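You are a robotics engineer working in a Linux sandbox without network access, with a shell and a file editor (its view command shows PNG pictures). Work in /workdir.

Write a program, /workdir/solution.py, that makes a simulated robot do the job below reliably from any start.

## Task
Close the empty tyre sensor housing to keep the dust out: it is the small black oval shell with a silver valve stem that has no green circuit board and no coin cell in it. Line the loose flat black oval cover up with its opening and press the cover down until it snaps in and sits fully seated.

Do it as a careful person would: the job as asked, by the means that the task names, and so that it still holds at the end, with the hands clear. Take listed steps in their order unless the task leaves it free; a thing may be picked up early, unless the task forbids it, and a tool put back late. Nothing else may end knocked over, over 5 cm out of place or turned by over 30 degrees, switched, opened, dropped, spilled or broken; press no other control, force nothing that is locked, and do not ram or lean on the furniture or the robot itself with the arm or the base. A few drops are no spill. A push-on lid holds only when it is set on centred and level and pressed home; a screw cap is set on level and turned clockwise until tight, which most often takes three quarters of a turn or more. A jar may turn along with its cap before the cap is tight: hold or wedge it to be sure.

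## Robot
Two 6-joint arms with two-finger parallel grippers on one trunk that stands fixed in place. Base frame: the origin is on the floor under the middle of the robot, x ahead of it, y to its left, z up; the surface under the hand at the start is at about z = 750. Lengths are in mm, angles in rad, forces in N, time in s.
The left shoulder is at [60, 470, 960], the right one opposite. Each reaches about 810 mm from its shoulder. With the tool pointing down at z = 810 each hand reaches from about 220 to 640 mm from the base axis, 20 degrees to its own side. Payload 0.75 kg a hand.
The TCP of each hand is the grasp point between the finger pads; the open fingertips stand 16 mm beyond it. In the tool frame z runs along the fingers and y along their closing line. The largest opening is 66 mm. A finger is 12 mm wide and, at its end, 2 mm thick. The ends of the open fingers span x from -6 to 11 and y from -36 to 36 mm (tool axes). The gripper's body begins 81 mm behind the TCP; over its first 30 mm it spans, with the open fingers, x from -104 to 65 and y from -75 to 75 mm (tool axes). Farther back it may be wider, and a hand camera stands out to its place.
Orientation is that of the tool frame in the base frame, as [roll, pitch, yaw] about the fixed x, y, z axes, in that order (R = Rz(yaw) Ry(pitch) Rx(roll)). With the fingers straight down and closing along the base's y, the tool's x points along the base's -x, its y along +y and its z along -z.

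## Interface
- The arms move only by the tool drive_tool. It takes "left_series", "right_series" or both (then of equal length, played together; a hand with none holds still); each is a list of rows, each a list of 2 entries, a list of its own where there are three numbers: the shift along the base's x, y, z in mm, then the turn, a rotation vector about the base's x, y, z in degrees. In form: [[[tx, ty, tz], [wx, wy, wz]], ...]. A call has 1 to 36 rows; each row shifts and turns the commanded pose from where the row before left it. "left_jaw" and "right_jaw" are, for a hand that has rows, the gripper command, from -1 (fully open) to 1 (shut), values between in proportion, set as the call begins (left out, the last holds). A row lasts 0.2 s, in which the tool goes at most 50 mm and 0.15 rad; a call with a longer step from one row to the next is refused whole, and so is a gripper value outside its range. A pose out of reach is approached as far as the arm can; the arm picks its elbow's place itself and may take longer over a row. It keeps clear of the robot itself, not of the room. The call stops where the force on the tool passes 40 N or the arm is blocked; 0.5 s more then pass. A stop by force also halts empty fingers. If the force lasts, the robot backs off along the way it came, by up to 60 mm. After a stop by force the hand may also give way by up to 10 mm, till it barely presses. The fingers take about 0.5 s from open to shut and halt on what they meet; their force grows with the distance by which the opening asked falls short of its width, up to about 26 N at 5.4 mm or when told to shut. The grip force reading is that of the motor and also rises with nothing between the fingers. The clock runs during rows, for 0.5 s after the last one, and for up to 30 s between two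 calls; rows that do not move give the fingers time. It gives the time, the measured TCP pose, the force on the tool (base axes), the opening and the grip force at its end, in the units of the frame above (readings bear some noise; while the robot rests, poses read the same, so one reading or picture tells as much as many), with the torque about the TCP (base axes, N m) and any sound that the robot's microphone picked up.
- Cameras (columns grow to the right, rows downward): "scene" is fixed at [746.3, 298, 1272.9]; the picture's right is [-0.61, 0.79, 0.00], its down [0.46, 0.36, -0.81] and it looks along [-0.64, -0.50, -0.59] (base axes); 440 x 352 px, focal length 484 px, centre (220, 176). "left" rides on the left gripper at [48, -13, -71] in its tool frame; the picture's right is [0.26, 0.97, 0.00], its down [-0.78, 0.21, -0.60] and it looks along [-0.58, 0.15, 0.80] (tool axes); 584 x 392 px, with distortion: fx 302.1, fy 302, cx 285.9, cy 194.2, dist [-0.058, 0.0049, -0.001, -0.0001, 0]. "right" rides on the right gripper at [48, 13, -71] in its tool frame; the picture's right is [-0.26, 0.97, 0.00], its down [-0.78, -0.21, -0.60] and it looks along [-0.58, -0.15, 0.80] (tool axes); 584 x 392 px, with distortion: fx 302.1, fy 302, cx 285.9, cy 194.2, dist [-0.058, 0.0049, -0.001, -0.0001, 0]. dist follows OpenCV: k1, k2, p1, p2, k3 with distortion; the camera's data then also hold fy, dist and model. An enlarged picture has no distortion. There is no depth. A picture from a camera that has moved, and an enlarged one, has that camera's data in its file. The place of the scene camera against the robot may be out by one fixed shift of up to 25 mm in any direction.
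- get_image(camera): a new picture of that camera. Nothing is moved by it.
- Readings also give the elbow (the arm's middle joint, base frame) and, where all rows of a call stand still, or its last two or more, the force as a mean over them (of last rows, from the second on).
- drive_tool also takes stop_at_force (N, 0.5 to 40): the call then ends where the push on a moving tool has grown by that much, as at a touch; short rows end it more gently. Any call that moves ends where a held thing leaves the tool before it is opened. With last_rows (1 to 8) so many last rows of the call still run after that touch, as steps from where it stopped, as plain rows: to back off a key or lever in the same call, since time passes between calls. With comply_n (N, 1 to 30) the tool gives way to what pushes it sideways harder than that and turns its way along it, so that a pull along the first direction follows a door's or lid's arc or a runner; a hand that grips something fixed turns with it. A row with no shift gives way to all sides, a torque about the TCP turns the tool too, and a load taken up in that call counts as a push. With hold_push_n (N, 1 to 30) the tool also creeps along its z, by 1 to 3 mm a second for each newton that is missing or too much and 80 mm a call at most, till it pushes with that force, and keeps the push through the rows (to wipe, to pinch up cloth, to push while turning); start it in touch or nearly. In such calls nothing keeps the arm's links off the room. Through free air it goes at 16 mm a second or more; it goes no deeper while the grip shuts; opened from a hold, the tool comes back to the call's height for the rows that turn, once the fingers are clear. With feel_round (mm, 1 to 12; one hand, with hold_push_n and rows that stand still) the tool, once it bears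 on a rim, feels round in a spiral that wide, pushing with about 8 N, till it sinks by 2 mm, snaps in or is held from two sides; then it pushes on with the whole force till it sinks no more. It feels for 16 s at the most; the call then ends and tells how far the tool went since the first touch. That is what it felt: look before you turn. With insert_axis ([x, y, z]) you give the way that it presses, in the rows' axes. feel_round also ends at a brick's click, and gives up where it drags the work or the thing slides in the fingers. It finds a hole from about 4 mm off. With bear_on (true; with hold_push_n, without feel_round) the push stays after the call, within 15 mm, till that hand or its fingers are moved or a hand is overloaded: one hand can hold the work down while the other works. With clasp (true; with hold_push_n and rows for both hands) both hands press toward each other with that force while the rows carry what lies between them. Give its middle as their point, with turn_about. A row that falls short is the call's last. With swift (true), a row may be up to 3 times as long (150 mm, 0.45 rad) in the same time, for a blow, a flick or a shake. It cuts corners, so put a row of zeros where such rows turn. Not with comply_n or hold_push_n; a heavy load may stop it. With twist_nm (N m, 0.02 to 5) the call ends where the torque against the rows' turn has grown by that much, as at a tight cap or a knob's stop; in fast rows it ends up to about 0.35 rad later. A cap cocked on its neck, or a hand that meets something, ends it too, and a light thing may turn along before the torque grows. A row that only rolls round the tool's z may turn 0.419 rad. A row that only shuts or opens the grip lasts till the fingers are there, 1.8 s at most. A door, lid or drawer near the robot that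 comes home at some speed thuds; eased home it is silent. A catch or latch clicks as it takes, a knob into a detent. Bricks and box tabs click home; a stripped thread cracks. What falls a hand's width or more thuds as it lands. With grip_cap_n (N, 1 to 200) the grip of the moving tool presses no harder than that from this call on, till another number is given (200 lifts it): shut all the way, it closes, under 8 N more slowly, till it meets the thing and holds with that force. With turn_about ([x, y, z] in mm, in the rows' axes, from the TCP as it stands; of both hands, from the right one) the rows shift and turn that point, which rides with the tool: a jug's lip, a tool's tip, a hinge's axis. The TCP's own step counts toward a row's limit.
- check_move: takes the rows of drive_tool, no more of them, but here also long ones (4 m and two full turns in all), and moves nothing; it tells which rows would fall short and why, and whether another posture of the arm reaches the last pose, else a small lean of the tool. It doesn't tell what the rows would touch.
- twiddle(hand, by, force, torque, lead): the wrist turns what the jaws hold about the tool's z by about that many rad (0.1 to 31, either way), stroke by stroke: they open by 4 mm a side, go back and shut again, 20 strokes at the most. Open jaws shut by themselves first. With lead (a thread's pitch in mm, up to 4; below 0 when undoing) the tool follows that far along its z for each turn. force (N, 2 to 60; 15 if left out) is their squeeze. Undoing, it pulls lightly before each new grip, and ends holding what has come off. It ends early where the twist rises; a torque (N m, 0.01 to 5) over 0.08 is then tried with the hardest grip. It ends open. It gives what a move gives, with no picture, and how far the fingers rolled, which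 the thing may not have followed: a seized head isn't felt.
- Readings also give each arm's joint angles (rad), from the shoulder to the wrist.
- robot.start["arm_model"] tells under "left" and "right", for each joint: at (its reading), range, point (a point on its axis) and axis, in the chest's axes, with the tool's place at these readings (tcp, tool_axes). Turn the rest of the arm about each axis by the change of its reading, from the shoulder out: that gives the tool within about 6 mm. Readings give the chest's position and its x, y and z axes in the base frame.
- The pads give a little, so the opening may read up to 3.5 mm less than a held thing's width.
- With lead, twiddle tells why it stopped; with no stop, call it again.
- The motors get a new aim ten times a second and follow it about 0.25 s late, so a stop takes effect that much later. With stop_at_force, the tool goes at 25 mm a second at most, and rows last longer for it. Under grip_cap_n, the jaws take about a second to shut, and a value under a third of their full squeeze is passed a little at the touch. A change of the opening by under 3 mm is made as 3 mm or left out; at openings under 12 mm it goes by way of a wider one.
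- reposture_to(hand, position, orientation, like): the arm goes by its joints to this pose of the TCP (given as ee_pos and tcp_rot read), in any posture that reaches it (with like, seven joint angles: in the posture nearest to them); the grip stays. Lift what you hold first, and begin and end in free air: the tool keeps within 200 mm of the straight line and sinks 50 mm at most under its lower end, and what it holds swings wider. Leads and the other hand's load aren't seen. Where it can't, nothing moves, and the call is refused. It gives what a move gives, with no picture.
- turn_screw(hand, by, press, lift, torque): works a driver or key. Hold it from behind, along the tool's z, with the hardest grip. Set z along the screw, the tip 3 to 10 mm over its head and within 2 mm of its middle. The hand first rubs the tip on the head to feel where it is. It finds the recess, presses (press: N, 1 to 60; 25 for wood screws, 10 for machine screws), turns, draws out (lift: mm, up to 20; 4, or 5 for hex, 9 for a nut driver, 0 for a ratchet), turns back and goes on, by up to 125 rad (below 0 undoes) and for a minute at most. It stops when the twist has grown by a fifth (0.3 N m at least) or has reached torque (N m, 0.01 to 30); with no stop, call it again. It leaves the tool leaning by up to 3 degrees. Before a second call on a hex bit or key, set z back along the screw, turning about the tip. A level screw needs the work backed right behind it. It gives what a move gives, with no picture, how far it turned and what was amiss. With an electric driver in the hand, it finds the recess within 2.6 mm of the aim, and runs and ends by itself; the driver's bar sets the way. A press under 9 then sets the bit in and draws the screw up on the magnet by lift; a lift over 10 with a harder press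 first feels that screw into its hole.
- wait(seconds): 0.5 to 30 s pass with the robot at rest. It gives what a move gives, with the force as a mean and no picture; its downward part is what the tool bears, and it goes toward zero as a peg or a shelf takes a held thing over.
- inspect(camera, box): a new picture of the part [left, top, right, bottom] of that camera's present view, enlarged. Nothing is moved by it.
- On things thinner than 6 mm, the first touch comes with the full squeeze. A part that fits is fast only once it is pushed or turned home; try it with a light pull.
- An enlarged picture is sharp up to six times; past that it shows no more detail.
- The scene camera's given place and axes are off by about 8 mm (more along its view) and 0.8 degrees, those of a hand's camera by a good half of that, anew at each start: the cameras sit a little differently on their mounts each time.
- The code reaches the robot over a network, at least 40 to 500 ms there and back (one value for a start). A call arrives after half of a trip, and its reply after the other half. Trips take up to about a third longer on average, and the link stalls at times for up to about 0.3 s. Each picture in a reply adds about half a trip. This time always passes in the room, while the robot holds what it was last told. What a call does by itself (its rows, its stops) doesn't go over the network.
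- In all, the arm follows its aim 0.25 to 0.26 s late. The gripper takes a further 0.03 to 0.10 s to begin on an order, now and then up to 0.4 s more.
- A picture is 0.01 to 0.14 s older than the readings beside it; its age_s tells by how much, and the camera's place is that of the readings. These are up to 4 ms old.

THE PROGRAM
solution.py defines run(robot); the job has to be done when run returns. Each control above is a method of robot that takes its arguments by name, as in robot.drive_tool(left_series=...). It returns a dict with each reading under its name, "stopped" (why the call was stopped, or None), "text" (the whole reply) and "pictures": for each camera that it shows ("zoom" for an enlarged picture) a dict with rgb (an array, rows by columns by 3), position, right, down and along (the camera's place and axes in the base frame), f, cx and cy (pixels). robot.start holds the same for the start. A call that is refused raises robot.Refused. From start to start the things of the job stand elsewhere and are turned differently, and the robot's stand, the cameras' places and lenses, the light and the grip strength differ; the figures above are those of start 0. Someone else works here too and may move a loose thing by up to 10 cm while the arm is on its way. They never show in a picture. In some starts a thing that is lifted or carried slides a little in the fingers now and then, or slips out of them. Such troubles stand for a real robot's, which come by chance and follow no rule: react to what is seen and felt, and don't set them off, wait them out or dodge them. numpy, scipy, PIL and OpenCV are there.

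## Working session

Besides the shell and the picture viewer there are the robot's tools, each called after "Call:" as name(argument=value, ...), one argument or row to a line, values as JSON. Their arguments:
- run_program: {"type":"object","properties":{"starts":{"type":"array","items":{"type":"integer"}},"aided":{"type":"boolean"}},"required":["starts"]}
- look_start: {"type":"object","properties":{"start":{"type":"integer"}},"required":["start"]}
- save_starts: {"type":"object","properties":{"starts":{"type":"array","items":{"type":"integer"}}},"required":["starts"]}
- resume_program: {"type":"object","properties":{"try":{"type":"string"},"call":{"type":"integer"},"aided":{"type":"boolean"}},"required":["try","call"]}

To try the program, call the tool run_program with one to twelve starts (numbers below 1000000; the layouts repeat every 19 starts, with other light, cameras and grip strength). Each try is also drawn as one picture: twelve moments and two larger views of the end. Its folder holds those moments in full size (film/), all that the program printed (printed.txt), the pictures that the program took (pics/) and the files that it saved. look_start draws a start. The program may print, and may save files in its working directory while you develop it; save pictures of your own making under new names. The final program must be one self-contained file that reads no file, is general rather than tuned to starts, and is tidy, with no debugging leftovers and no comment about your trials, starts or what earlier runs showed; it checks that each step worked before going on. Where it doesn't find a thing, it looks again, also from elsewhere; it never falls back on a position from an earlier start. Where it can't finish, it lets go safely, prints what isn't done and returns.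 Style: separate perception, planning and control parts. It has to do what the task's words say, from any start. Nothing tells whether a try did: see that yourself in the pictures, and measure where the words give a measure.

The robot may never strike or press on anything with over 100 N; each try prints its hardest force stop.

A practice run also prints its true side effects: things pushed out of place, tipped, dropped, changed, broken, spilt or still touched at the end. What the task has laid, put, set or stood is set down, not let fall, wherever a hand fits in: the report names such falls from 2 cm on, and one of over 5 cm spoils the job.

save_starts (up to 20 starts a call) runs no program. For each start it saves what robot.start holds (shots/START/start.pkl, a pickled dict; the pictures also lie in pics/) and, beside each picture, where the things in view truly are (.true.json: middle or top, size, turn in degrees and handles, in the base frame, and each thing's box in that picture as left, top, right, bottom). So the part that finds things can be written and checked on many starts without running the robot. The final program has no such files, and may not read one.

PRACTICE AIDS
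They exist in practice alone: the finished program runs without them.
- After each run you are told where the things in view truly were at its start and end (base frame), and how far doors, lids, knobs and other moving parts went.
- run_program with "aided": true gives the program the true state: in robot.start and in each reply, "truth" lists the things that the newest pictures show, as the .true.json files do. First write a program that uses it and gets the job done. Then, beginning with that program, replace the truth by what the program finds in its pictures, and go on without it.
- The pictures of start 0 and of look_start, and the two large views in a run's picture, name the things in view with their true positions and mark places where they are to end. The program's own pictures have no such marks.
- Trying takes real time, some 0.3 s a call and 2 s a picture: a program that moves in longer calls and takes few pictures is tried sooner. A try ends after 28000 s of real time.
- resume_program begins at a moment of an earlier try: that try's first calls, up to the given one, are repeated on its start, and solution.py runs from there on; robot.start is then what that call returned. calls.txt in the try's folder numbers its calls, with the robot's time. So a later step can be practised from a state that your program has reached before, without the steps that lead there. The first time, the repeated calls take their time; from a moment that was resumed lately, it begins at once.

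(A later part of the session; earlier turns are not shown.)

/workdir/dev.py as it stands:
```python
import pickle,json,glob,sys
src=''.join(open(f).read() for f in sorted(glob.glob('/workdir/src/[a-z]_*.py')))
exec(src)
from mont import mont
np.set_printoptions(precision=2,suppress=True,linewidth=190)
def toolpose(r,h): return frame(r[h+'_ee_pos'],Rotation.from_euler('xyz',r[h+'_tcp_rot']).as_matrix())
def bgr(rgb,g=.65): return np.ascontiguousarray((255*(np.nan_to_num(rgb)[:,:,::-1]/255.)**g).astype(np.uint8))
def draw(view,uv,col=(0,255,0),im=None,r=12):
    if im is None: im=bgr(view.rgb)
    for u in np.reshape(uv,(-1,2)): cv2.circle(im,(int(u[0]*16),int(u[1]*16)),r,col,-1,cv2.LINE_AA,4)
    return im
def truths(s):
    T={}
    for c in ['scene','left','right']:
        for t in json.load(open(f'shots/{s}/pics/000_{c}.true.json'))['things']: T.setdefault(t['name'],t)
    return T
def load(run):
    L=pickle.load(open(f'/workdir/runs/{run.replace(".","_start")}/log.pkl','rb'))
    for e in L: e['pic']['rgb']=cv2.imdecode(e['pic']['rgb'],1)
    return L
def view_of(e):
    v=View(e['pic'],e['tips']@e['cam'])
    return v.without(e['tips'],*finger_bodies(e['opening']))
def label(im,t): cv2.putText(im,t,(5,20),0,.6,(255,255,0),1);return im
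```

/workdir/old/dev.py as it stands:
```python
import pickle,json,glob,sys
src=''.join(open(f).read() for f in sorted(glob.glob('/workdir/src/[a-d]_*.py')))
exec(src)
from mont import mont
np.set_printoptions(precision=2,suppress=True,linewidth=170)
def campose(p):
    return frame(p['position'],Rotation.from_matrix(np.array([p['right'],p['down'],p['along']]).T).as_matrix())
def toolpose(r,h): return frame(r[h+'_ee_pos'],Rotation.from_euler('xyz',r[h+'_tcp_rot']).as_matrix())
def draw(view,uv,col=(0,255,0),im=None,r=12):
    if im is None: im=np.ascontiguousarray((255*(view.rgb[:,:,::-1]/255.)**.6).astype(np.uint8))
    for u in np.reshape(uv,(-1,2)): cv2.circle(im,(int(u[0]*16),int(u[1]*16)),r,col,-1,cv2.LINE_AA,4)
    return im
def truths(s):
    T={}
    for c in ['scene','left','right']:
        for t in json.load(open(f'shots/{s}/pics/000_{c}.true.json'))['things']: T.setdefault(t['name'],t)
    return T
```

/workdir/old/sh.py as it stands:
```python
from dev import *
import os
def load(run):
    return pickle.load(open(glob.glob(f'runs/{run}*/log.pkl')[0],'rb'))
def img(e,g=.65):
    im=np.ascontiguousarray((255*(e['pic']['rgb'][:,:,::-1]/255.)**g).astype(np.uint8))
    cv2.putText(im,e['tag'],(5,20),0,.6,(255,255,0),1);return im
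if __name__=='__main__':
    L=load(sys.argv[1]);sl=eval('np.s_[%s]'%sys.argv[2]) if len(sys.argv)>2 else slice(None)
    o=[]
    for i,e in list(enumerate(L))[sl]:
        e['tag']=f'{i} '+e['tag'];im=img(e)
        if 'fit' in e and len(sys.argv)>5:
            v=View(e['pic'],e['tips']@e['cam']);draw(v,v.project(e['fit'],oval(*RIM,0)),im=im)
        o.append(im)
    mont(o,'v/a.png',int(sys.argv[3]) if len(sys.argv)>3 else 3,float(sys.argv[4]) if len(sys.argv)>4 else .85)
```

```bash
cd /workdir; sed -n 150,420p runs/066_start367/dbg.txt | grep -v "scan<survey" | grep -v "^    travel" | head -120; cat sh.py; cat runs/066_start367/printed.txt | tail -30
```

```text
[72] c168 l find_crowded<take_ cove mark rel [-51.79   4.91 -82.76 -18.1   11.37  -1.8 ] abs [361.2 -17.3 764. ] 90.0 [-18.    9.9]
[72] c168 l find_crowded<take_ hous 5/53 rel [-38.86  20.15 -77.62  -0.24   3.68 165.82] abs [345.2  -5.4 769.4] -100.6 [1.8 1.3]
[73] c170 l separate<take_stoc cove mark rel [  4.3   -1.78 -86.97 -16.01   6.52   1.25] abs [362.4 -18.1 758. ] 90.0 [-18.    9.9]
    grip_place 22.0 [   0.     0.     2.5   -0.    -0.  -180. ] -0.8499999999999996
[74] c172 l straddle<take_off< cove mark rel [-20.3    1.28 -56.67   0.05   9.93   3.12] abs [363.8 -17.5 761.1] 93.0 [-0. 10.]
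[75] c174 l straddle<take_off< cove mark rel [-21.9   -2.6  -31.56  -0.39  10.29   0.09] abs [365.5 -16.  761.1] 93.0 [-0. 10.]
    settle 178 [ 0.45 -0.89  0.67  0.22  0.22  0.24]
      truth housing [352.0, -19.0, 764.0] 92.0 1 [750.0, 777.0]
    touch moved [ 0.3  -1.15 -9.42 -0.17 -0.01  0.06] z 758.56 [-6.47, 10.19, 6.19]
      truth housing [352.0, -19.0, 763.0] 92.0 1 [750.0, 777.0]
    touch moved [ 0.22 -0.33 -0.01 -0.11 -0.06  0.  ] z 758.55 [-8.24, 12.83, 8.06]
      truth housing [349.0, -20.0, 763.0] 92.0 1 [750.0, 776.0]
    grip 0 -> 28.5 [ 1.88 -0.44  0.18]
      truth housing [365.0, -20.0, 763.0] 103.0 4 [747.0, 779.0]
    grip 0 -> 2.2 [-1.33 -0.05 -1.78]
      truth housing [364.0, -20.0, 763.0] 103.0 0 [750.0, 776.0]
    grip 9.2 -> 8.5 [ 0.29  0.33 -1.29]
SETBACK the fingers missed the cover at the housing
    withdraw 790 [-1.05  1.01 34.14  0.39  0.19 -0.  ]
      truth r cover [383.0, -20.0, 759.0] -77.0 10 [751.0, 766.0]
[128] c261 l find_crowded<take_ cove mark rel [-45.97 -19.04 -85.98  -1.56  10.71  11.74] abs [374.  -18.9 761.1] 102.0 [-0. 10.]
[128] c261 l find_crowded<take_ hous 7/84 rel [-30.69  12.6  -73.55  -3.08  -1.57 174.4 ] abs [342.4  -3.9 774.1] -95.4 [-1.8  2.6]
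[129] c263 l separate<take_stoc cove mark rel [  6.25   2.33 -77.73   2.14   4.2    0.61] abs [376.1 -18.1 761.1] 102.0 [-0. 10.]
    grip_place 22.0 [   0.     0.     2.5   -0.    -0.  -180. ] -0.8499999999999996
[130] c265 l straddle<take_off< cove mark rel [-20.18  -0.56 -52.25 -17.46   8.85   1.34] abs [376.3 -16.1 764. ] 102.0 [-18.    9.9]
[131] c267 l straddle<take_off< cove mark rel [-17.75  -1.21 -33.76 -17.35   8.62   1.31] abs [377.2 -14.5 764. ] 102.0 [-18.    9.9]
    settle 270 [ 1.08  0.4   1.33 -0.1  -0.07  0.58]
      truth housing [365.0, -22.0, 763.0] 103.0 1 [750.0, 776.0]
    touch moved [ 1.61 -2.14 -7.95 -0.51 -0.39  0.  ] z 758.4 [-4.07, 6.47, 6.24]
    touch moved [ 0.2 -0.2  0.   0.   0.   0. ] z 758.4 [-4.83, 7.08, 8.25]
      truth housing [376.0, -21.0, 763.0] 115.0 0 [750.0, 776.0]
    grip 0 -> 3.0 [-1.36 -0.68 -3.09]
    grip 0 -> 3.0 [ 0.1 -0.1 -0.1]
      truth housing [379.0, -20.0, 763.0] 115.0 0 [750.0, 776.0]
    grip 10.0 -> 10.0 [ 0.03  0.32 -0.39]
SETBACK the fingers missed the cover at the housing
    withdraw 792 [-0.31 -1.21 36.96 -0.41 -0.31 -0.05]
      truth r cover [398.0, -15.0, 759.0] -65.0 11 [751.0, 767.0]
[133] no cover [0.34, 0.3]
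[134] no cover [0.36, 0.25]
[135] no cover [0.35, 0.7]
[136] no cover [0.64, 0.63]
[137] no cover [0.21, 0.0]
[186] c354 r find_crowded<take_ cove mark rel [ -35.82   20.84  -99.9   -14.16   -2.38 -158.44] abs [398.4 -26.3 755.1] 123.0 [  0. -10.]
[186] c354 r find_crowded<take_ hous 6/87 rel [-37.28 -25.89 -95.64  -3.93   2.02   2.87] abs [352.4 -34.6 759.5] -75.2 [-4.   1.9]
[187] c356 r separate<take_stoc cove mark rel [  2.86   3.01 -77.37  15.61  -0.53 176.4 ] abs [401.1 -26.6 761.1] 120.0 [ -0. -10.]
    grip_place 22.0 [0.  0.  2.5 0.  0.  0. ] -0.8500000000000565
[188] c358 r straddle<take_off< cove mark rel [-22.32   2.99 -48.77   0.49  -1.72 176.87] abs [400.7 -28.9 766.2] 117.0 [0. 0.]
[189] c360 r straddle<take_off< cove mark rel [-21.56  -0.66 -36.14  -0.27   0.68 179.68] abs [401.4 -28.6 766.2] 117.0 [0. 0.]
    settle 362 [-0.68  0.02 -2.01  0.06  0.13  0.48]
    touch moved [  0.   -0.2 -27.    0.    0.    0. ] z 751.51 [2.55, 2.83, 5.26]
    touch moved [-0.1 -0.3 -1.6  0.   0.   0. ] z 749.91 [-1.31, -1.98, 9.39]
      truth housing [375.0, -19.0, 763.0] 112.0 0 [750.0, 776.0]
    grip 0 -> 27.5 [-2.22  0.05 -0.29]
    grip 0 -> 27.0 [ 0.06  0.1  -0.01]
      truth housing [377.0, -17.0, 802.0] 112.0 0 [788.0, 815.0]
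      truth housing [377.0, -16.0, 802.0] 112.0 1 [788.0, 815.0]
      truth housing [377.0, -16.0, 802.0] 113.0 1 [789.0, 815.0]
      truth housing [377.0, -17.0, 802.0] 113.0 1 [789.0, 816.0]
    withdraw 789 [ 2.24  2.64 39.49  0.13 -0.13  0.  ]
      truth housing [363.0, -127.0, 807.0] 108.0 3 [792.0, 821.0]
      truth housing [376.0, -120.0, 804.0] 81.0 2 [789.0, 818.0]
      truth housing [379.0, -117.0, 780.0] 82.0 2 [765.0, 794.0]
      truth housing [379.0, -118.0, 777.0] 82.0 2 [763.0, 792.0]
      truth housing [380.0, -117.0, 763.0] 82.0 3 [748.0, 778.0]
    touch moved [  0.98   0.98 -14.33   0.29  -0.29  -0.  ] z 750.26 [1.22, 1.03, 6.44]
      truth housing [381.0, -117.0, 763.0] 82.0 0 [750.0, 776.0]
    grip 40 -> 39.2 [ 2.61 -0.24 -0.02]
    withdraw 793 [-0.3 -0.4 42.3  0.   0.   0. ]
      truth r cover [399.0, -123.0, 759.0] -98.0 10 [751.0, 766.0]
[191] no cover [0.56, 0.49]
[192] no cover [0.0, 0.44]
[193] no cover [0.0, 0.0]
[195] no cover [0.51, 0.33]
[196] no cover [0.38, 0.29]
[197] no cover [0.33, 0.46]
[198] no cover [0.59, 0.38]
[199] no cover [0.64, 0.62]
[201] no cover [0.67, 0.53]
[202] no cover [0.0, 0.0]
[203] no cover [0.0, 0.0]
[204] no cover [0.38, 0.62]
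[205] no cover [0.28, 0.0]
from dev import *
L=load(sys.argv[1]);sl=eval('np.r_[%s]'%sys.argv[2]) if len(sys.argv)>2 and sys.argv[2]!=':' else range(len(L))
o=[]
for i in sl:
    if i>=len(L): break
    e=L[i];im=label(bgr(e['pic']['rgb']),f"{i} {e['side'][0]} {e['tag']}");v=view_of(e)
    for part,pose in e.get('fits',[]):
        if part=='cover': draw(v,v.project(pose,outline_points(COVER.outline,50)[0]),im=im,r=16)
        else: draw(v,v.project(pose,SPECKS),im=im,r=14,col=(255,255,0))
    o.append(im)
mont(o,'v/a.png',int(sys.argv[3]) if len(sys.argv)>3 else 4,float(sys.argv[4]) if len(sys.argv)>4 else .7)
Setback: the cover did not snap in.
Setback: the fingers missed the cover at the housing.
Setback: the fingers missed the cover at the housing.
Setback: the cover lies too near the housing.
Setback: the housing was not found.
Setback: the right arm stopped in row 1 (right hand): the held thing left the tool; the commanded pose is now the measured one.
Setback: the right arm stopped in row 3 (right hand): the held thing left the tool; the commanded pose is now the measured one.
Setback: the housing was not found.
Setback: the right arm would not settle.
Setback: the right arm stopped in row 5 (right hand): the held thing left the tool; the commanded pose is now the measured one.
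Setback: the housing was not found.
Setback: the housing was not found.
Not done: the cover is not snapped into the housing.
```

```bash
cd /workdir; cat src/d_arm.py; cat src/c_plan.py; cat src/f_run.py
```

```text
# ---------------------------------------------------------------- control

JOINTS = [0, 1, 3, 4, 5, 6]
STILL = [[0.0, 0.0, 0.0], [0.0, 0.0, 0.0]]


class Setback(Exception):
    """A step didn't work, so the job has to begin anew from what can be seen."""


class Missing(Setback):
    """A part is not where it was last seen."""


class Linkage:
    """The kinematics of one arm."""

    def __init__(self, start, side):
        model = start["arm_model"][side]
        chest = frame(start["chest position"], np.array(start["chest axes"]).T)
        self.rest = np.array(model["at"])[JOINTS]
        self.points = apply(chest, np.array(model["point"])[JOINTS])
        self.axes = np.array(model["axis"])[JOINTS] @ chest[:3, :3].T
        self.axes /= np.linalg.norm(self.axes, axis=1, keepdims=True)
        rotation = Rotation.from_matrix(chest[:3, :3] @ np.array(model["tool_axes"]).T).as_matrix()
        self.tool = frame(apply(chest, model["tcp"]), rotation)

    def forward(self, joints):
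        """The tool's pose, and how it shifts and turns for each rad of each joint."""
        pose, axes, points = frame(), [], []
        for axis, point, angle in zip(self.axes, self.points, joints - self.rest):
            axes.append(pose[:3, :3] @ axis)
            points.append(apply(pose, point))
            rotation = cv2.Rodrigues(axis * angle)[0]
            pose = pose @ frame(point - rotation @ point, rotation)
        pose = pose @ self.tool
        return pose, np.vstack([np.cross(axes, pose[:3, 3] - np.array(points)).T, np.degrees(axes).T])

    def joints_for(self, pose, joints):
        """The joint angles near `joints` that come closest to a pose."""
        weights = np.array([1, 1, 1, 3.5, 3.5, 3.5])
        for _ in range(60):
            reached, jacobian = self.forward(joints)
            error, jacobian = difference(pose, reached) * weights, jacobian * weights[:, None]
            if np.abs(error).max() < 1e-3:
                break
            step = np.linalg.solve(jacobian.T @ jacobian + 4 * np.eye(6), jacobian.T @ error)
            joints = joints + step * min(1.0, 0.4 / np.abs(step).max())
        return joints


class Arm:
    """Moves one hand to poses of the frame between its fingertips, in spite of sag and friction."""

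    # How far each joint's command has to lead before the joint moves, how far it sags (rad), and its N mm per rad.
    FRICTION = np.array([2, 17, 7, 2, 3, 2]) * 1e-3
    SAG = np.array([0, -24, -8, 0, 0, 0]) * 1e-3
    STIFFNESS = np.array([43, 220, 260, 20, 37, 10]) * 1e3

    def __init__(self, robot, side):
        self.robot, self.side = robot, side
        self.linkage = Linkage(robot.start, side)
        self.shoulder = frame(self.linkage.points[1])
        self.skew = frame()
        self.bias = self.SAG.copy()
        self.heard = ""
        self.read(robot.start)
        self.command = self.tool

    def read(self, reply):
        self.reply = reply
        rotation = Rotation.from_euler("xyz", reply[self.side + "_tcp_rot"]).as_matrix()
        self.tool = frame(reply[self.side + "_ee_pos"], rotation)
        self.opening = reply[self.side + "_opening"]
        self.joints = self.linkage.joints_for(self.tool, np.array(reply[self.side + "_joint angles"])[JOINTS])

    def check(self, reply):
        """Take in the reply to a move, and raise a setback if the move was stopped."""
        self.read(reply)
        self.heard += "".join(line for line in reply["text"].splitlines() if line.startswith("heard"))
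        if reply["stopped"]:
            self.command = self.tool
            raise Setback(f"the {self.side} arm {reply['stopped']}")

    @property
    def tips(self):
        """The pose of the fingertips; `skew` is how far the hand is truly turned from its reading."""
        read = self.tool @ TIPS
        return frame(read[:3, 3], self.skew[:3, :3] @ read[:3, :3])

    def tool_for(self, tips):
        return frame(tips[:3, 3], self.skew[:3, :3].T @ tips[:3, :3]) @ inverse(TIPS)

    def level_by(self, pose, weight):
        """Correct the skew by the measured pose of a thing that lies level; gives its pose afterwards."""
        seen = inverse(self.tips) @ pose
        self.skew = from_vector(weight * difference(level(pose), pose)) @ self.skew
        return level(self.tips @ seen)

    def anchor(self):
        """Make the commanded pose known exactly, with the hand staying about where it is. Only in free air."""
        command = self.linkage.forward(self.joints + self.bias)[0]
        position, orientation = list(command[:3, 3]), list(Rotation.from_matrix(command[:3, :3]).as_euler("xyz"))
        try:
            reply = self.robot.reposture_to(hand=self.side, position=position, orientation=orientation,
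                                            like=self.reply[self.side + "_joint angles"])
        except self.robot.Refused:
            return
        self.command = command
        self.check(reply)

    def jacobian(self):
        """How the fingertips shift and turn for each rad of each joint."""
        jacobian = self.linkage.forward(self.joints)[1]
        jacobian[:3] += np.cross(np.radians(jacobian[3:]).T, self.tips[:3, 3] - self.tool[:3, 3]).T
        return jacobian

    def drive(self, rows, opening=None, **options):
        options[self.side + "_series"] = rows
        if opening is not None:
            options[self.side + "_jaw"] = float(np.clip(1 - 2 * opening / FULL_OPENING, -1, 1))
        self.check(self.robot.drive_tool(**options))

    def glide(self, commands, opening=None):
        """Take the commanded pose along straight lines through the given poses."""
        rows = []
        for command in commands:
            step = difference(command, self.command)
            count = int(np.ceil(max(np.linalg.norm(step[:3]) / 40, np.linalg.norm(step[3:]) / 8, 1)))
            rows += [[list(step[:3] / count), list(step[3:] / count)]] * count
            self.command = command
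        rows.append(STILL)
        for first in range(0, len(rows), 36):
            self.drive(rows[first:first + 36], opening)

    def push_joints(self, change, opening=None):
        """Turn the joints by `change`, leading each through its friction, and learn from the outcome."""
        goal = self.joints + change
        lead = self.bias + self.FRICTION * np.clip(change / np.array([0.3, 0.3, 0.3, 1, 1, 1]) * 1e3, -1, 1)
        way = [goal] if np.abs(change).max() < 0.02 else [self.joints, goal]
        if abs(change[5]) > 2:
            way.insert(1, goal - change / 2)
        self.glide([self.linkage.forward(joints + lead)[0] for joints in way], opening)
        self.bias += np.clip(0.7 * (goal - self.joints), -0.01, 0.01)

    def change_for(self, tips):
        """How the joints have to turn to reach a pose, with the wrist's roll kept inside its range."""
        goal = self.linkage.joints_for(self.tool_for(tips), self.joints)
        goal[5] = (goal[5] + np.pi) % (2 * np.pi) - np.pi
        return goal - self.joints

    def travel(self, tips, opening=None):
        """Go to within a few mm of a pose."""
        self.push_joints(self.change_for(tips), opening)
        if np.linalg.norm(difference(tips, self.tips)[:3]) > 20:
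            raise Setback(f"the {self.side} arm fell short")

    def relax(self):
        """Take the lead off the joints, so that they don't creep on."""
        self.push_joints(np.zeros(6))

    def nudge(self, tips):
        """Shift the command by part of a small error, sparing the sticky shoulder.

        The arm ignores very small changes of its command, so the way there includes a slight twist of the wrist.
        """
        weights = np.array([10, 10, 3, 2.6, 2.6, 9])
        slope = self.jacobian() * weights[:, None] * [1, 0, 1, 1, 1, 1]
        error = difference(tips, self.tips) * weights
        change = np.linalg.solve(slope.T @ slope + 1e4 * np.eye(6), slope.T @ error)
        command = self.linkage.forward(self.linkage.joints_for(self.command, self.joints) + 0.55 * change)[0]
        self.glide([command @ turn(Z, 1.2), command])

    def settle(self, tips, sideways, height, degrees):
        """Go to a pose, then nudge until it is met within the given tolerances."""
        if np.linalg.norm(difference(tips, self.tips)[:3]) > 5:
            self.travel(shift(z=2) @ tips)
            self.relax()
        for _ in range(30):
            error = difference(tips, self.tips)
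            if np.hypot(*error[:2]) < sideways and abs(error[2]) < height and abs(error[5]) < degrees:
                return
            self.nudge(tips)
        raise Setback(f"the {self.side} arm would not settle")

    def grip(self, opening, force=200):
        self.drive([STILL], opening, grip_cap_n=force)
        self.drive([STILL] * 2)

    def touch(self, slide=(0, 0, 0), twist=0):
        """Creep along the fingers until they bear lightly on something, while sliding and twisting as given."""
        rows = int(np.clip(np.linalg.norm(slide) / 4 + abs(twist) / 3, 5, 18))
        self.drive([[list(np.divide(slide, rows)), list(twist / rows * Z)]] * rows + [STILL] * 5, hold_push_n=3)
        lead = self.bias + self.FRICTION * [0, 1, 0, 0, 0, 0] + self.strain(3)
        self.command = self.linkage.forward(self.joints + lead)[0]

    def land(self):
        """Sink onto what lies 5 to 15 mm below. A short move down sets the joints' friction that way first."""
        self.travel(shift(z=-3) @ self.tips)
        self.touch()

    def strain(self, force):
        """How far the joints' commands have to lead for the fingertips to press straight down with a force."""
        return -force * self.jacobian()[2] / self.STIFFNESS

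    def press_harder(self, force):
        """Add to the force with which the fingertips bear down, without dragging them sideways."""
        commanded = self.linkage.joints_for(self.command, self.joints)
        self.glide([self.linkage.forward(commanded + self.strain(force))[0]])

    def rise(self, height):
        """Go straight up until the fingertips are about `height` over the table."""
        for _ in range(3):
            missing = TABLE_HEIGHT + height - self.tips[2, 3]
            if missing > 0.08 * height:
                self.travel(leaning(shift(z=missing) @ self.tips, self.shoulder))

    def withdraw(self):
        """Rise to carrying height from a touch or a stop, after which the commanded pose is only roughly known."""
        bias = self.bias.copy()
        self.push_joints(self.change_for(shift(z=max(TABLE_HEIGHT + CARRY_HEIGHT - self.tips[2, 3], 3)) @ self.tips))
        self.bias = bias
        self.anchor()
        self.rise(CARRY_HEIGHT)


class Hand(Arm):
    """An arm together with its camera; `held` is the cover's pose between the fingertips while they hold it."""

    def __init__(self, robot, side):
        super().__init__(robot, side)
        self.start_picture = robot.start["pictures"][side]
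        self.mount = inverse(self.tips) @ camera_pose(self.start_picture)
        self.held = None

    def pinch(self):
        """Shut the fingers, gently at first lest a flat thing tip up; gives how much wider than the cover it is."""
        for force in (7, 7, 10, 14):
            self.grip(0, force)
            if self.opening < COVER.outline[1] + 1:
                break
        if self.opening < HOUSING.outline[1] + 2:
            self.grip(0)
        return self.opening + PAD_GIVE - COVER.outline[1]

    def loosen(self):
        """Open just enough to come free; fingers that open wide inside the housing would take it along."""
        self.grip(self.opening + 7, 7)

    def picture(self):
        return self.robot.get_image(camera=self.side)["pictures"][self.side]

    def view(self, picture):
        return View(picture, self.tips @ self.mount).without(self.tips, *finger_bodies(self.opening))

    def past_cover(self, view):
        """A view with the held cover, if any, masked out."""
        return view if self.held is None else view.without(self.tips @ self.held, hull_of(COVER, 0.3))

    def close_up(self, margin, *poses):
        """An enlarged view of the parts at these poses and of `margin` round them."""
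        whole = View(self.start_picture, self.tips @ self.mount)
        outline = oval(*np.add(HOUSING.outline, [2 * margin, 2 * margin, margin]))
        pixels = np.vstack([whole.project(pose, outline) for pose in poses])
        box = np.r_[np.clip(pixels.min(axis=0), 0, whole.size - 30), np.clip(pixels.max(axis=0), 30, whole.size)]
        return self.view(self.robot.inspect(camera=self.side, box=[int(side) for side in box])["pictures"]["zoom"])


# ---------------------------------------------------------------- planning

REACH = 560.0           # of the wrist from the shoulder's axis, as far as the arm is steady
SPARE_REACH = 12.0      # a part may lie this much farther and still be worked on
LAST_STRETCH = 165.0    # how much farther a leaning hand gets
WRIST_LENGTH = 216.0    # from the wrist to the fingertips
GRIP_PLACE = 18.5       # the cover is held this far from its middle, which keeps the fingers off the stem
LOW_PLACE = 22.0        # the same for a cover on the housing, where the fingers go down past the stem
RELEASE_GAP = 6.0       # between the fingertips and the rim, while the cover is lined up
CARRY_HEIGHT = 42.0     # of the fingertips over the table: clear of the stem, yet a short fall
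TRANSIT_HEIGHT = 110.0
ELBOW_ROOM = 20.0       # that the fingers want beside the housing when they pick the cover up
HANDOVER_ROOM = 35.0    # the same, with a reserve, where one hand lays the cover down for the other


def toward(pose, goal):
    """The level direction from one pose to another."""
    return (goal[:3, 3] - pose[:3, 3]) * [1, 1, 0] / span(pose, goal)


def facing(pose, shoulder):
    return aligned(pose, toward(pose, shoulder))


def overreach(part, shoulder):
    """How far a part lies beyond where an upright hand can hold its nearer end."""
    return span(facing(part, shoulder) @ shift(GRIP_PLACE) @ inverse(TIPS), shoulder) - REACH


def leaning(tips, shoulder, way=(0, 0, 0)):
    """A pose of the fingertips, leant toward the shoulder as far as the arm needs to reach it and go on by `way`.

    The last stretch is won partly by straightening the arm, and past that the pose is drawn in.
    """
    wrist = tips @ shift(z=WRIST_LENGTH) @ inverse(TIPS)
    beyond = max(span(wrist, shoulder), span(shift(*way) @ wrist, shoulder)) - REACH
    degrees, inward = np.interp(beyond, (0, 55, 108, LAST_STRETCH), (0, 14.8, 30, 40)), toward(tips, shoulder)
    lean = turn(np.cross(Z, inward), degrees)
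    return frame(tips[:3, 3] + inward * max(beyond - LAST_STRETCH, 0), lean[:3, :3] @ tips[:3, :3])


def clearance(housing, cover):
    """The gap between the housing with its stem, and a cover with room for the fingers beside it."""
    stem = np.linspace(STEM[[0, 4]], STEM[[2, 6]], 6).reshape(-1, 3)
    taken = apply(inverse(level(cover)) @ housing, np.vstack([oval(*HOUSING.outline), stem]))
    return oval_distance(taken, COVER.outline[0], 55, 10).min()


def room(housing, points):
    """How far points stay from the housing and its stem, seen from above."""
    points = apply(inverse(housing), points)
    from_stem = oval_distance(points - STEM.mean(axis=0), *np.ptp(STEM, axis=0)[:2], 0) - 3
    return min(oval_distance(points, *HOUSING.outline).min(), from_stem.min())


def finger_room(housing, pose):
    """The room round the ground that the fingers sweep as they shut at a pose."""
    return room(housing, apply(pose, list(product((-6, 0, 6), (-26, -20, -14, 14, 20, 26), [0]))))


def behind(cover, way):
    """The spot, in the cover's frame, from which the shut fingertips can push it a given way."""
    line = np.outer(np.arange(45), -way @ cover[:3, :3] / np.linalg.norm(way))
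    return line[np.argmax(oval_distance(line, *COVER.outline) > 8)]


def shove(housing, cover):
    """For a cover alongside the housing, the spot behind it and the way by which to push it past the housing's end."""
    along, across = -np.sign((inverse(cover) @ housing)[:2, 3])
    return (-41 * along, 5 * across, 0), 45 * along * cover[:3, 0]


def grip_place(housing, cover):
    """How far along a cover on or by the housing the fingers are to take it; None if it is better shoved."""
    place = max(range(-24, 25, 2), key=lambda x: min(finger_room(housing, cover @ shift(x)), 10) - 0.05 * abs(x))
    if finger_room(housing, cover @ shift(place)) > 3:
        return place
    spot, way = shove(housing, cover)
    if room(housing, apply(cover, spot) + np.outer(np.linspace(0, 1, 10), way)) > 6:
        return None
    below = inverse(cover) @ housing
    in_line, overhang = abs(below[1, 0]) < 0.25, -below[0, 3]
    return np.sign(overhang or 1) * (LOW_PLACE - max(abs(overhang) - 6, 0)) if in_line else place


def way_in(part, shoulder):
    """The way by which a part has to be drawn for an arm to work on it; none if it is near enough."""
    beyond = overreach(part, shoulder)
    return toward(part, shoulder) * (beyond + 10) * (beyond > SPARE_REACH)


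def way_home(part, home, shoulder):
    """The way from a part back to its home, as far as a leaning hand can follow it."""
    ways = np.linspace((home - part)[:3, 3] * [1, 1, 0], np.zeros(3), 21)
    return next((way for way in ways if overreach(shift(*way) @ part, shoulder) < 60), ways[-1])


def twist_home(part, home):
    """The angle by which a part has to be turned to lie as it did at its home."""
    return difference(aligned(home, part[:3, 0]), level(part))[5]


def free_spot(housing, margin, shoulders, near):
    """A place for the cover in front of the robot that these arms reach and that is `margin` clear of the housing."""
    def cost(spot):
        beyond = max(overreach(spot, shoulder) for shoulder in shoulders)
        crowding = margin - clearance(housing, spot)
        return np.hypot(3 * max(beyond + 10, 0), 2 * max(crowding, 0)) + 0.02 * span(spot, near)

    places = product(range(335, 396, 20), range(-320, 321, 10))
    return min((upright(x, y, TABLE_HEIGHT + COVER.height, 90) for x, y in places), key=cost)


def closing_effort(housing, cover, shoulder, shoulders):
    """How ill an arm is placed to close the housing: the way to draw it, and tolls for a handover and a crowd."""
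    way = way_in(housing, shoulder)
    housing = shift(*way) @ housing
    handover = overreach(cover, shoulder) > SPARE_REACH
    crowded = way.any() and clearance(housing, cover) < 10
    cramped = handover and clearance(housing, free_spot(housing, HANDOVER_ROOM, shoulders, cover)) < 15
    return np.linalg.norm(way) + 8 * handover + 40 * cramped + 80 * crowded


def hovering(housing, held, gap):
    """The pose of the fingertips in which the held cover is lined up, and it and they are `gap` over the rim."""
    tips = housing @ shift(z=COVER.height) @ inverse(held)
    lowest = apply(tips, [(x, y, 0) for x in (-6, 6) for y in (-15, 15)])[:, 2].min()
    return shift(z=gap + max(housing[2, 3] - lowest, 0)) @ tips


def misalignment(cover, housing):
    """How far a cover is out of line with the opening: along its length, and sideways at its worse end."""
    ends = apply(inverse(housing) @ cover, np.outer([-30, 30], X))
    return abs(ends[:, 0].mean()), np.abs(ends[:, 1]).max()


def carry_path(start, goal):
    """A level way that keeps to the robot's side of the table, and turns only in its last leg."""
    corner = start.copy()
    corner[:3, 3] = min(start[0, 3], goal[0, 3]), goal[1, 3], goal[2, 3]
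    return [corner, goal]


def run(robot):
    job = Job(robot)
    if job.persist(job.prepare, 3):
        job.persist(job.close_housing, 12)
    if job.closed and not job.persist(job.turn_back, 2):
        print("Not done: the housing is closed, but not turned back as it lay.")
    if job.closed and not job.persist(job.slide_back, 3):
        print("Not done: the housing is closed, but not back in its place.")
    if not job.persist(job.stand_clear, 3):
        print("Not done: the hand could not be parked.")
    if not job.closed:
        print("Not done: the cover is not snapped into the housing.")
```

```bash
cd /workdir; python3 sh.py 066.367 19,20,21,23,72,73,74,75 4 0.8; cat src/a_geom.py
```

```text
"""Closes the empty tyre sensor housing with the loose cover. Lengths are in mm, angles in degrees."""

import copy
from collections import namedtuple
from itertools import product

import cv2
import numpy as np
from scipy.spatial import cKDTree
from scipy.spatial.transform import Rotation

# ---------------------------------------------------------------- geometry

X, Y, Z = np.eye(3)


def frame(position=(0, 0, 0), rotation=None):
    """A rigid transform as a 4 x 4 matrix."""
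    result = np.eye(4)
    result[:3, 3] = position
    if rotation is not None:
        result[:3, :3] = rotation
    return result


def turn(axis, degrees):
    return frame(rotation=Rotation.from_rotvec(axis * degrees, degrees=True).as_matrix())


def shift(x=0.0, y=0.0, z=0.0):
    return frame((x, y, z))


def inverse(pose):
    return frame(-pose[:3, :3].T @ pose[:3, 3], pose[:3, :3].T)


def apply(pose, points):
    return np.asarray(points) @ pose[:3, :3].T + pose[:3, 3]


def from_vector(vector):
    """A transform from a shift and a rotation vector."""
    return frame(vector[:3], cv2.Rodrigues(np.radians(vector[3:]))[0])


def to_vector(pose):
    return np.r_[pose[:3, 3], Rotation.from_matrix(pose[:3, :3]).as_rotvec(degrees=True)]


def difference(target, current):
    """The shift and turn along the base axes from one pose to another."""
    return to_vector(frame(target[:3, 3] - current[:3, 3], target[:3, :3] @ current[:3, :3].T))


def heading(pose):
    return np.degrees(np.arctan2(pose[1, 0], pose[0, 0]))


def upright(x, y, z, degrees):
    return shift(x, y, z) @ turn(Z, degrees)


def level(pose):
    return upright(*pose[:3, 3], heading(pose))


def span(first, second):
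    """The level distance between two poses."""
    return np.hypot(*(first[:2, 3] - second[:2, 3]))


def aligned(pose, direction):
    """An oval's pose, turned end for end if need be so that its x points the given way."""
    return pose if pose[:3, 0] @ direction >= 0 else pose @ turn(Z, 180)


def oval(length, width, radius, height=0.0):
    """Points round a level rectangle with rounded corners."""
    angle = np.linspace(0, np.pi / 2, 12)
    corner = np.c_[length / 2 - radius * (1 - np.cos(angle)), width / 2 - radius * (1 - np.sin(angle))]
    ring = np.vstack([corner, corner[::-1] * [-1, 1], -corner, corner[::-1] * [1, -1]])
    return np.c_[ring, np.full(len(ring), height)]


def oval_distance(points, length, width, radius):
    """How far points lie outside such a rectangle (negative inside), seen from above."""
    beyond = np.abs(points[..., :2]) - [length / 2 - radius, width / 2 - radius]
    return np.linalg.norm(np.maximum(beyond, 0), axis=-1) + np.minimum(beyond.max(axis=-1), 0) - radius


def grid(half_x, half_y, step):
    """Points of a level raster round the origin; columns run along x and rows along y."""
    x, y = np.meshgrid(np.arange(-half_x, half_x + step / 2, step), np.arange(-half_y, half_y + step / 2, step))
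    return np.dstack([x, y, np.zeros_like(x, float)])


# ---------------------------------------------------------------- the parts and the gripper

# A part's frame lies in the middle of its top, with x along its length and z up. Its outline is a
# rounded rectangle: length, width and corner radius. The housing's valve stem points along -y.
Part = namedtuple("Part", "name outline height")
COVER = Part("cover", (65.0, 27.8, 11.1), 2.5)
RESTING_COVER = COVER._replace(name="cover at the housing")
SEATED_COVER = COVER._replace(name="closed housing")
HOUSING = Part("housing", (66.8, 29.7, 12.0), 10.7)
STEM = np.array([(x, y, z) for x in (-11, 5) for y in (-58, -14) for z in (-8, 15)], float)
MARK = np.array([0.6, -4.0, 0.0])    # the small light ring on the cover
TABLE_HEIGHT = 750.0

# The light specks on the housing's rim and on its floor. They show in light and shade, where its black outline doesn't.
SPECKS = np.array([
    (-31.1, -7.7, 0.0), (-30.0, -9.4, 0.1), (-28.1, -11.6, -0.1), (-20.6, -13.6, 0.1), (-18.1, -13.4, 0.0),
    (-16.9, -14.0, 0.1), (3.2, -13.7, 0.6), (16.9, -13.8, 0.7), (21.8, -13.7, 0.8), (24.8, -13.4, 0.2),
    (26.3, -12.3, 0.1), (28.6, -10.3, 0.3), (29.4, -10.5, -0.3), (31.5, -8.0, 0.1), (30.4, -7.6, 0.6),
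    (31.7, -6.0, 0.6), (31.8, -4.2, 0.6), (32.0, -0.1, 0.3), (32.3, 1.6, 0.2), (32.6, 4.1, -0.2), (30.4, 7.4, 0.4),
    (31.5, 7.9, 0.0), (30.7, 9.3, 0.3), (29.2, 9.3, 0.4), (29.3, 10.8, 0.6), (27.3, 11.1, 0.5), (26.9, 12.2, 0.7),
    (25.1, 13.0, 0.5), (23.1, 13.2, 0.3), (22.0, 13.9, 0.4), (13.9, 13.3, 0.2), (10.7, 13.7, 0.1), (4.7, 13.2, 0.1),
    (-0.2, 13.7, 0.1), (-7.3, 13.7, 0.0), (-21.6, 13.6, -0.1), (-23.7, 13.7, 0.3), (-25.4, 12.3, 0.4),
    (-28.4, 11.0, 0.3), (-29.5, 9.1, 0.3), (-31.1, 6.4, 0.2),
    (-24.9, -9.6, -7.8), (-22.7, -6.8, -8.0), (-21.3, 7.6, -8.1), (-21.1, 0.6, -7.8), (-17.0, 1.7, -8.3),
    (-17.0, -2.4, -8.0), (-16.6, 4.8, -8.1), (-15.5, 1.8, -8.2), (-15.5, -8.4, -8.2), (-13.7, -8.1, -8.2),
    (-11.7, 9.2, -8.0), (-11.4, -1.2, -7.9), (-10.9, -5.3, -8.0), (-10.6, 4.8, -8.1), (-10.1, 0.5, -8.0),
    (-9.5, -0.7, -8.0), (-9.4, -3.4, -8.1), (-8.7, -9.4, -8.0), (-7.3, -7.0, -8.2), (-6.7, -0.4, -8.0),
    (-6.2, 2.3, -8.0), (-5.8, -10.2, -7.9), (-4.0, -4.1, -8.0), (-3.7, 0.7, -8.2), (-3.5, 7.9, -8.0),
    (-2.8, -6.3, -8.1), (-2.3, 9.7, -8.0), (-2.0, -0.9, -8.0), (-1.8, -4.6, -8.2), (-1.3, 0.6, -8.1),
    (-0.4, -5.5, -8.1), (0.3, -11.1, -8.2), (2.1, 10.6, -8.0), (2.2, -3.3, -8.0), (2.5, -0.7, -8.1), (3.2, 1.3, -8.0),
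    (3.9, 6.4, -8.0), (5.3, 5.1, -8.1), (5.7, -3.2, -8.2), (6.2, 10.1, -8.1), (6.3, 5.7, -8.2), (6.6, -0.1, -8.0),
    (8.3, -8.5, -8.2), (8.4, 4.3, -8.1), (8.4, 9.8, -8.1), (9.2, -0.7, -8.1),
])

# The frame between the fingertips, in the tool frame: z up along the fingers, x toward the camera.
TIPS = shift(5.5, 0, 16) @ turn(X, 180)
FULL_OPENING = 66.0
PAD_GIVE = 0.6    # the opening reads this much less than the width of a firmly held thing


def hull_of(part, margin=0.0):
    """The corners of a part's convex body, grown by a margin."""
    outline = np.add(part.outline, [2 * margin, 2 * margin, margin])
    return np.vstack([oval(*outline), oval(*outline, -1.5 if part is COVER else -part.height)])
```

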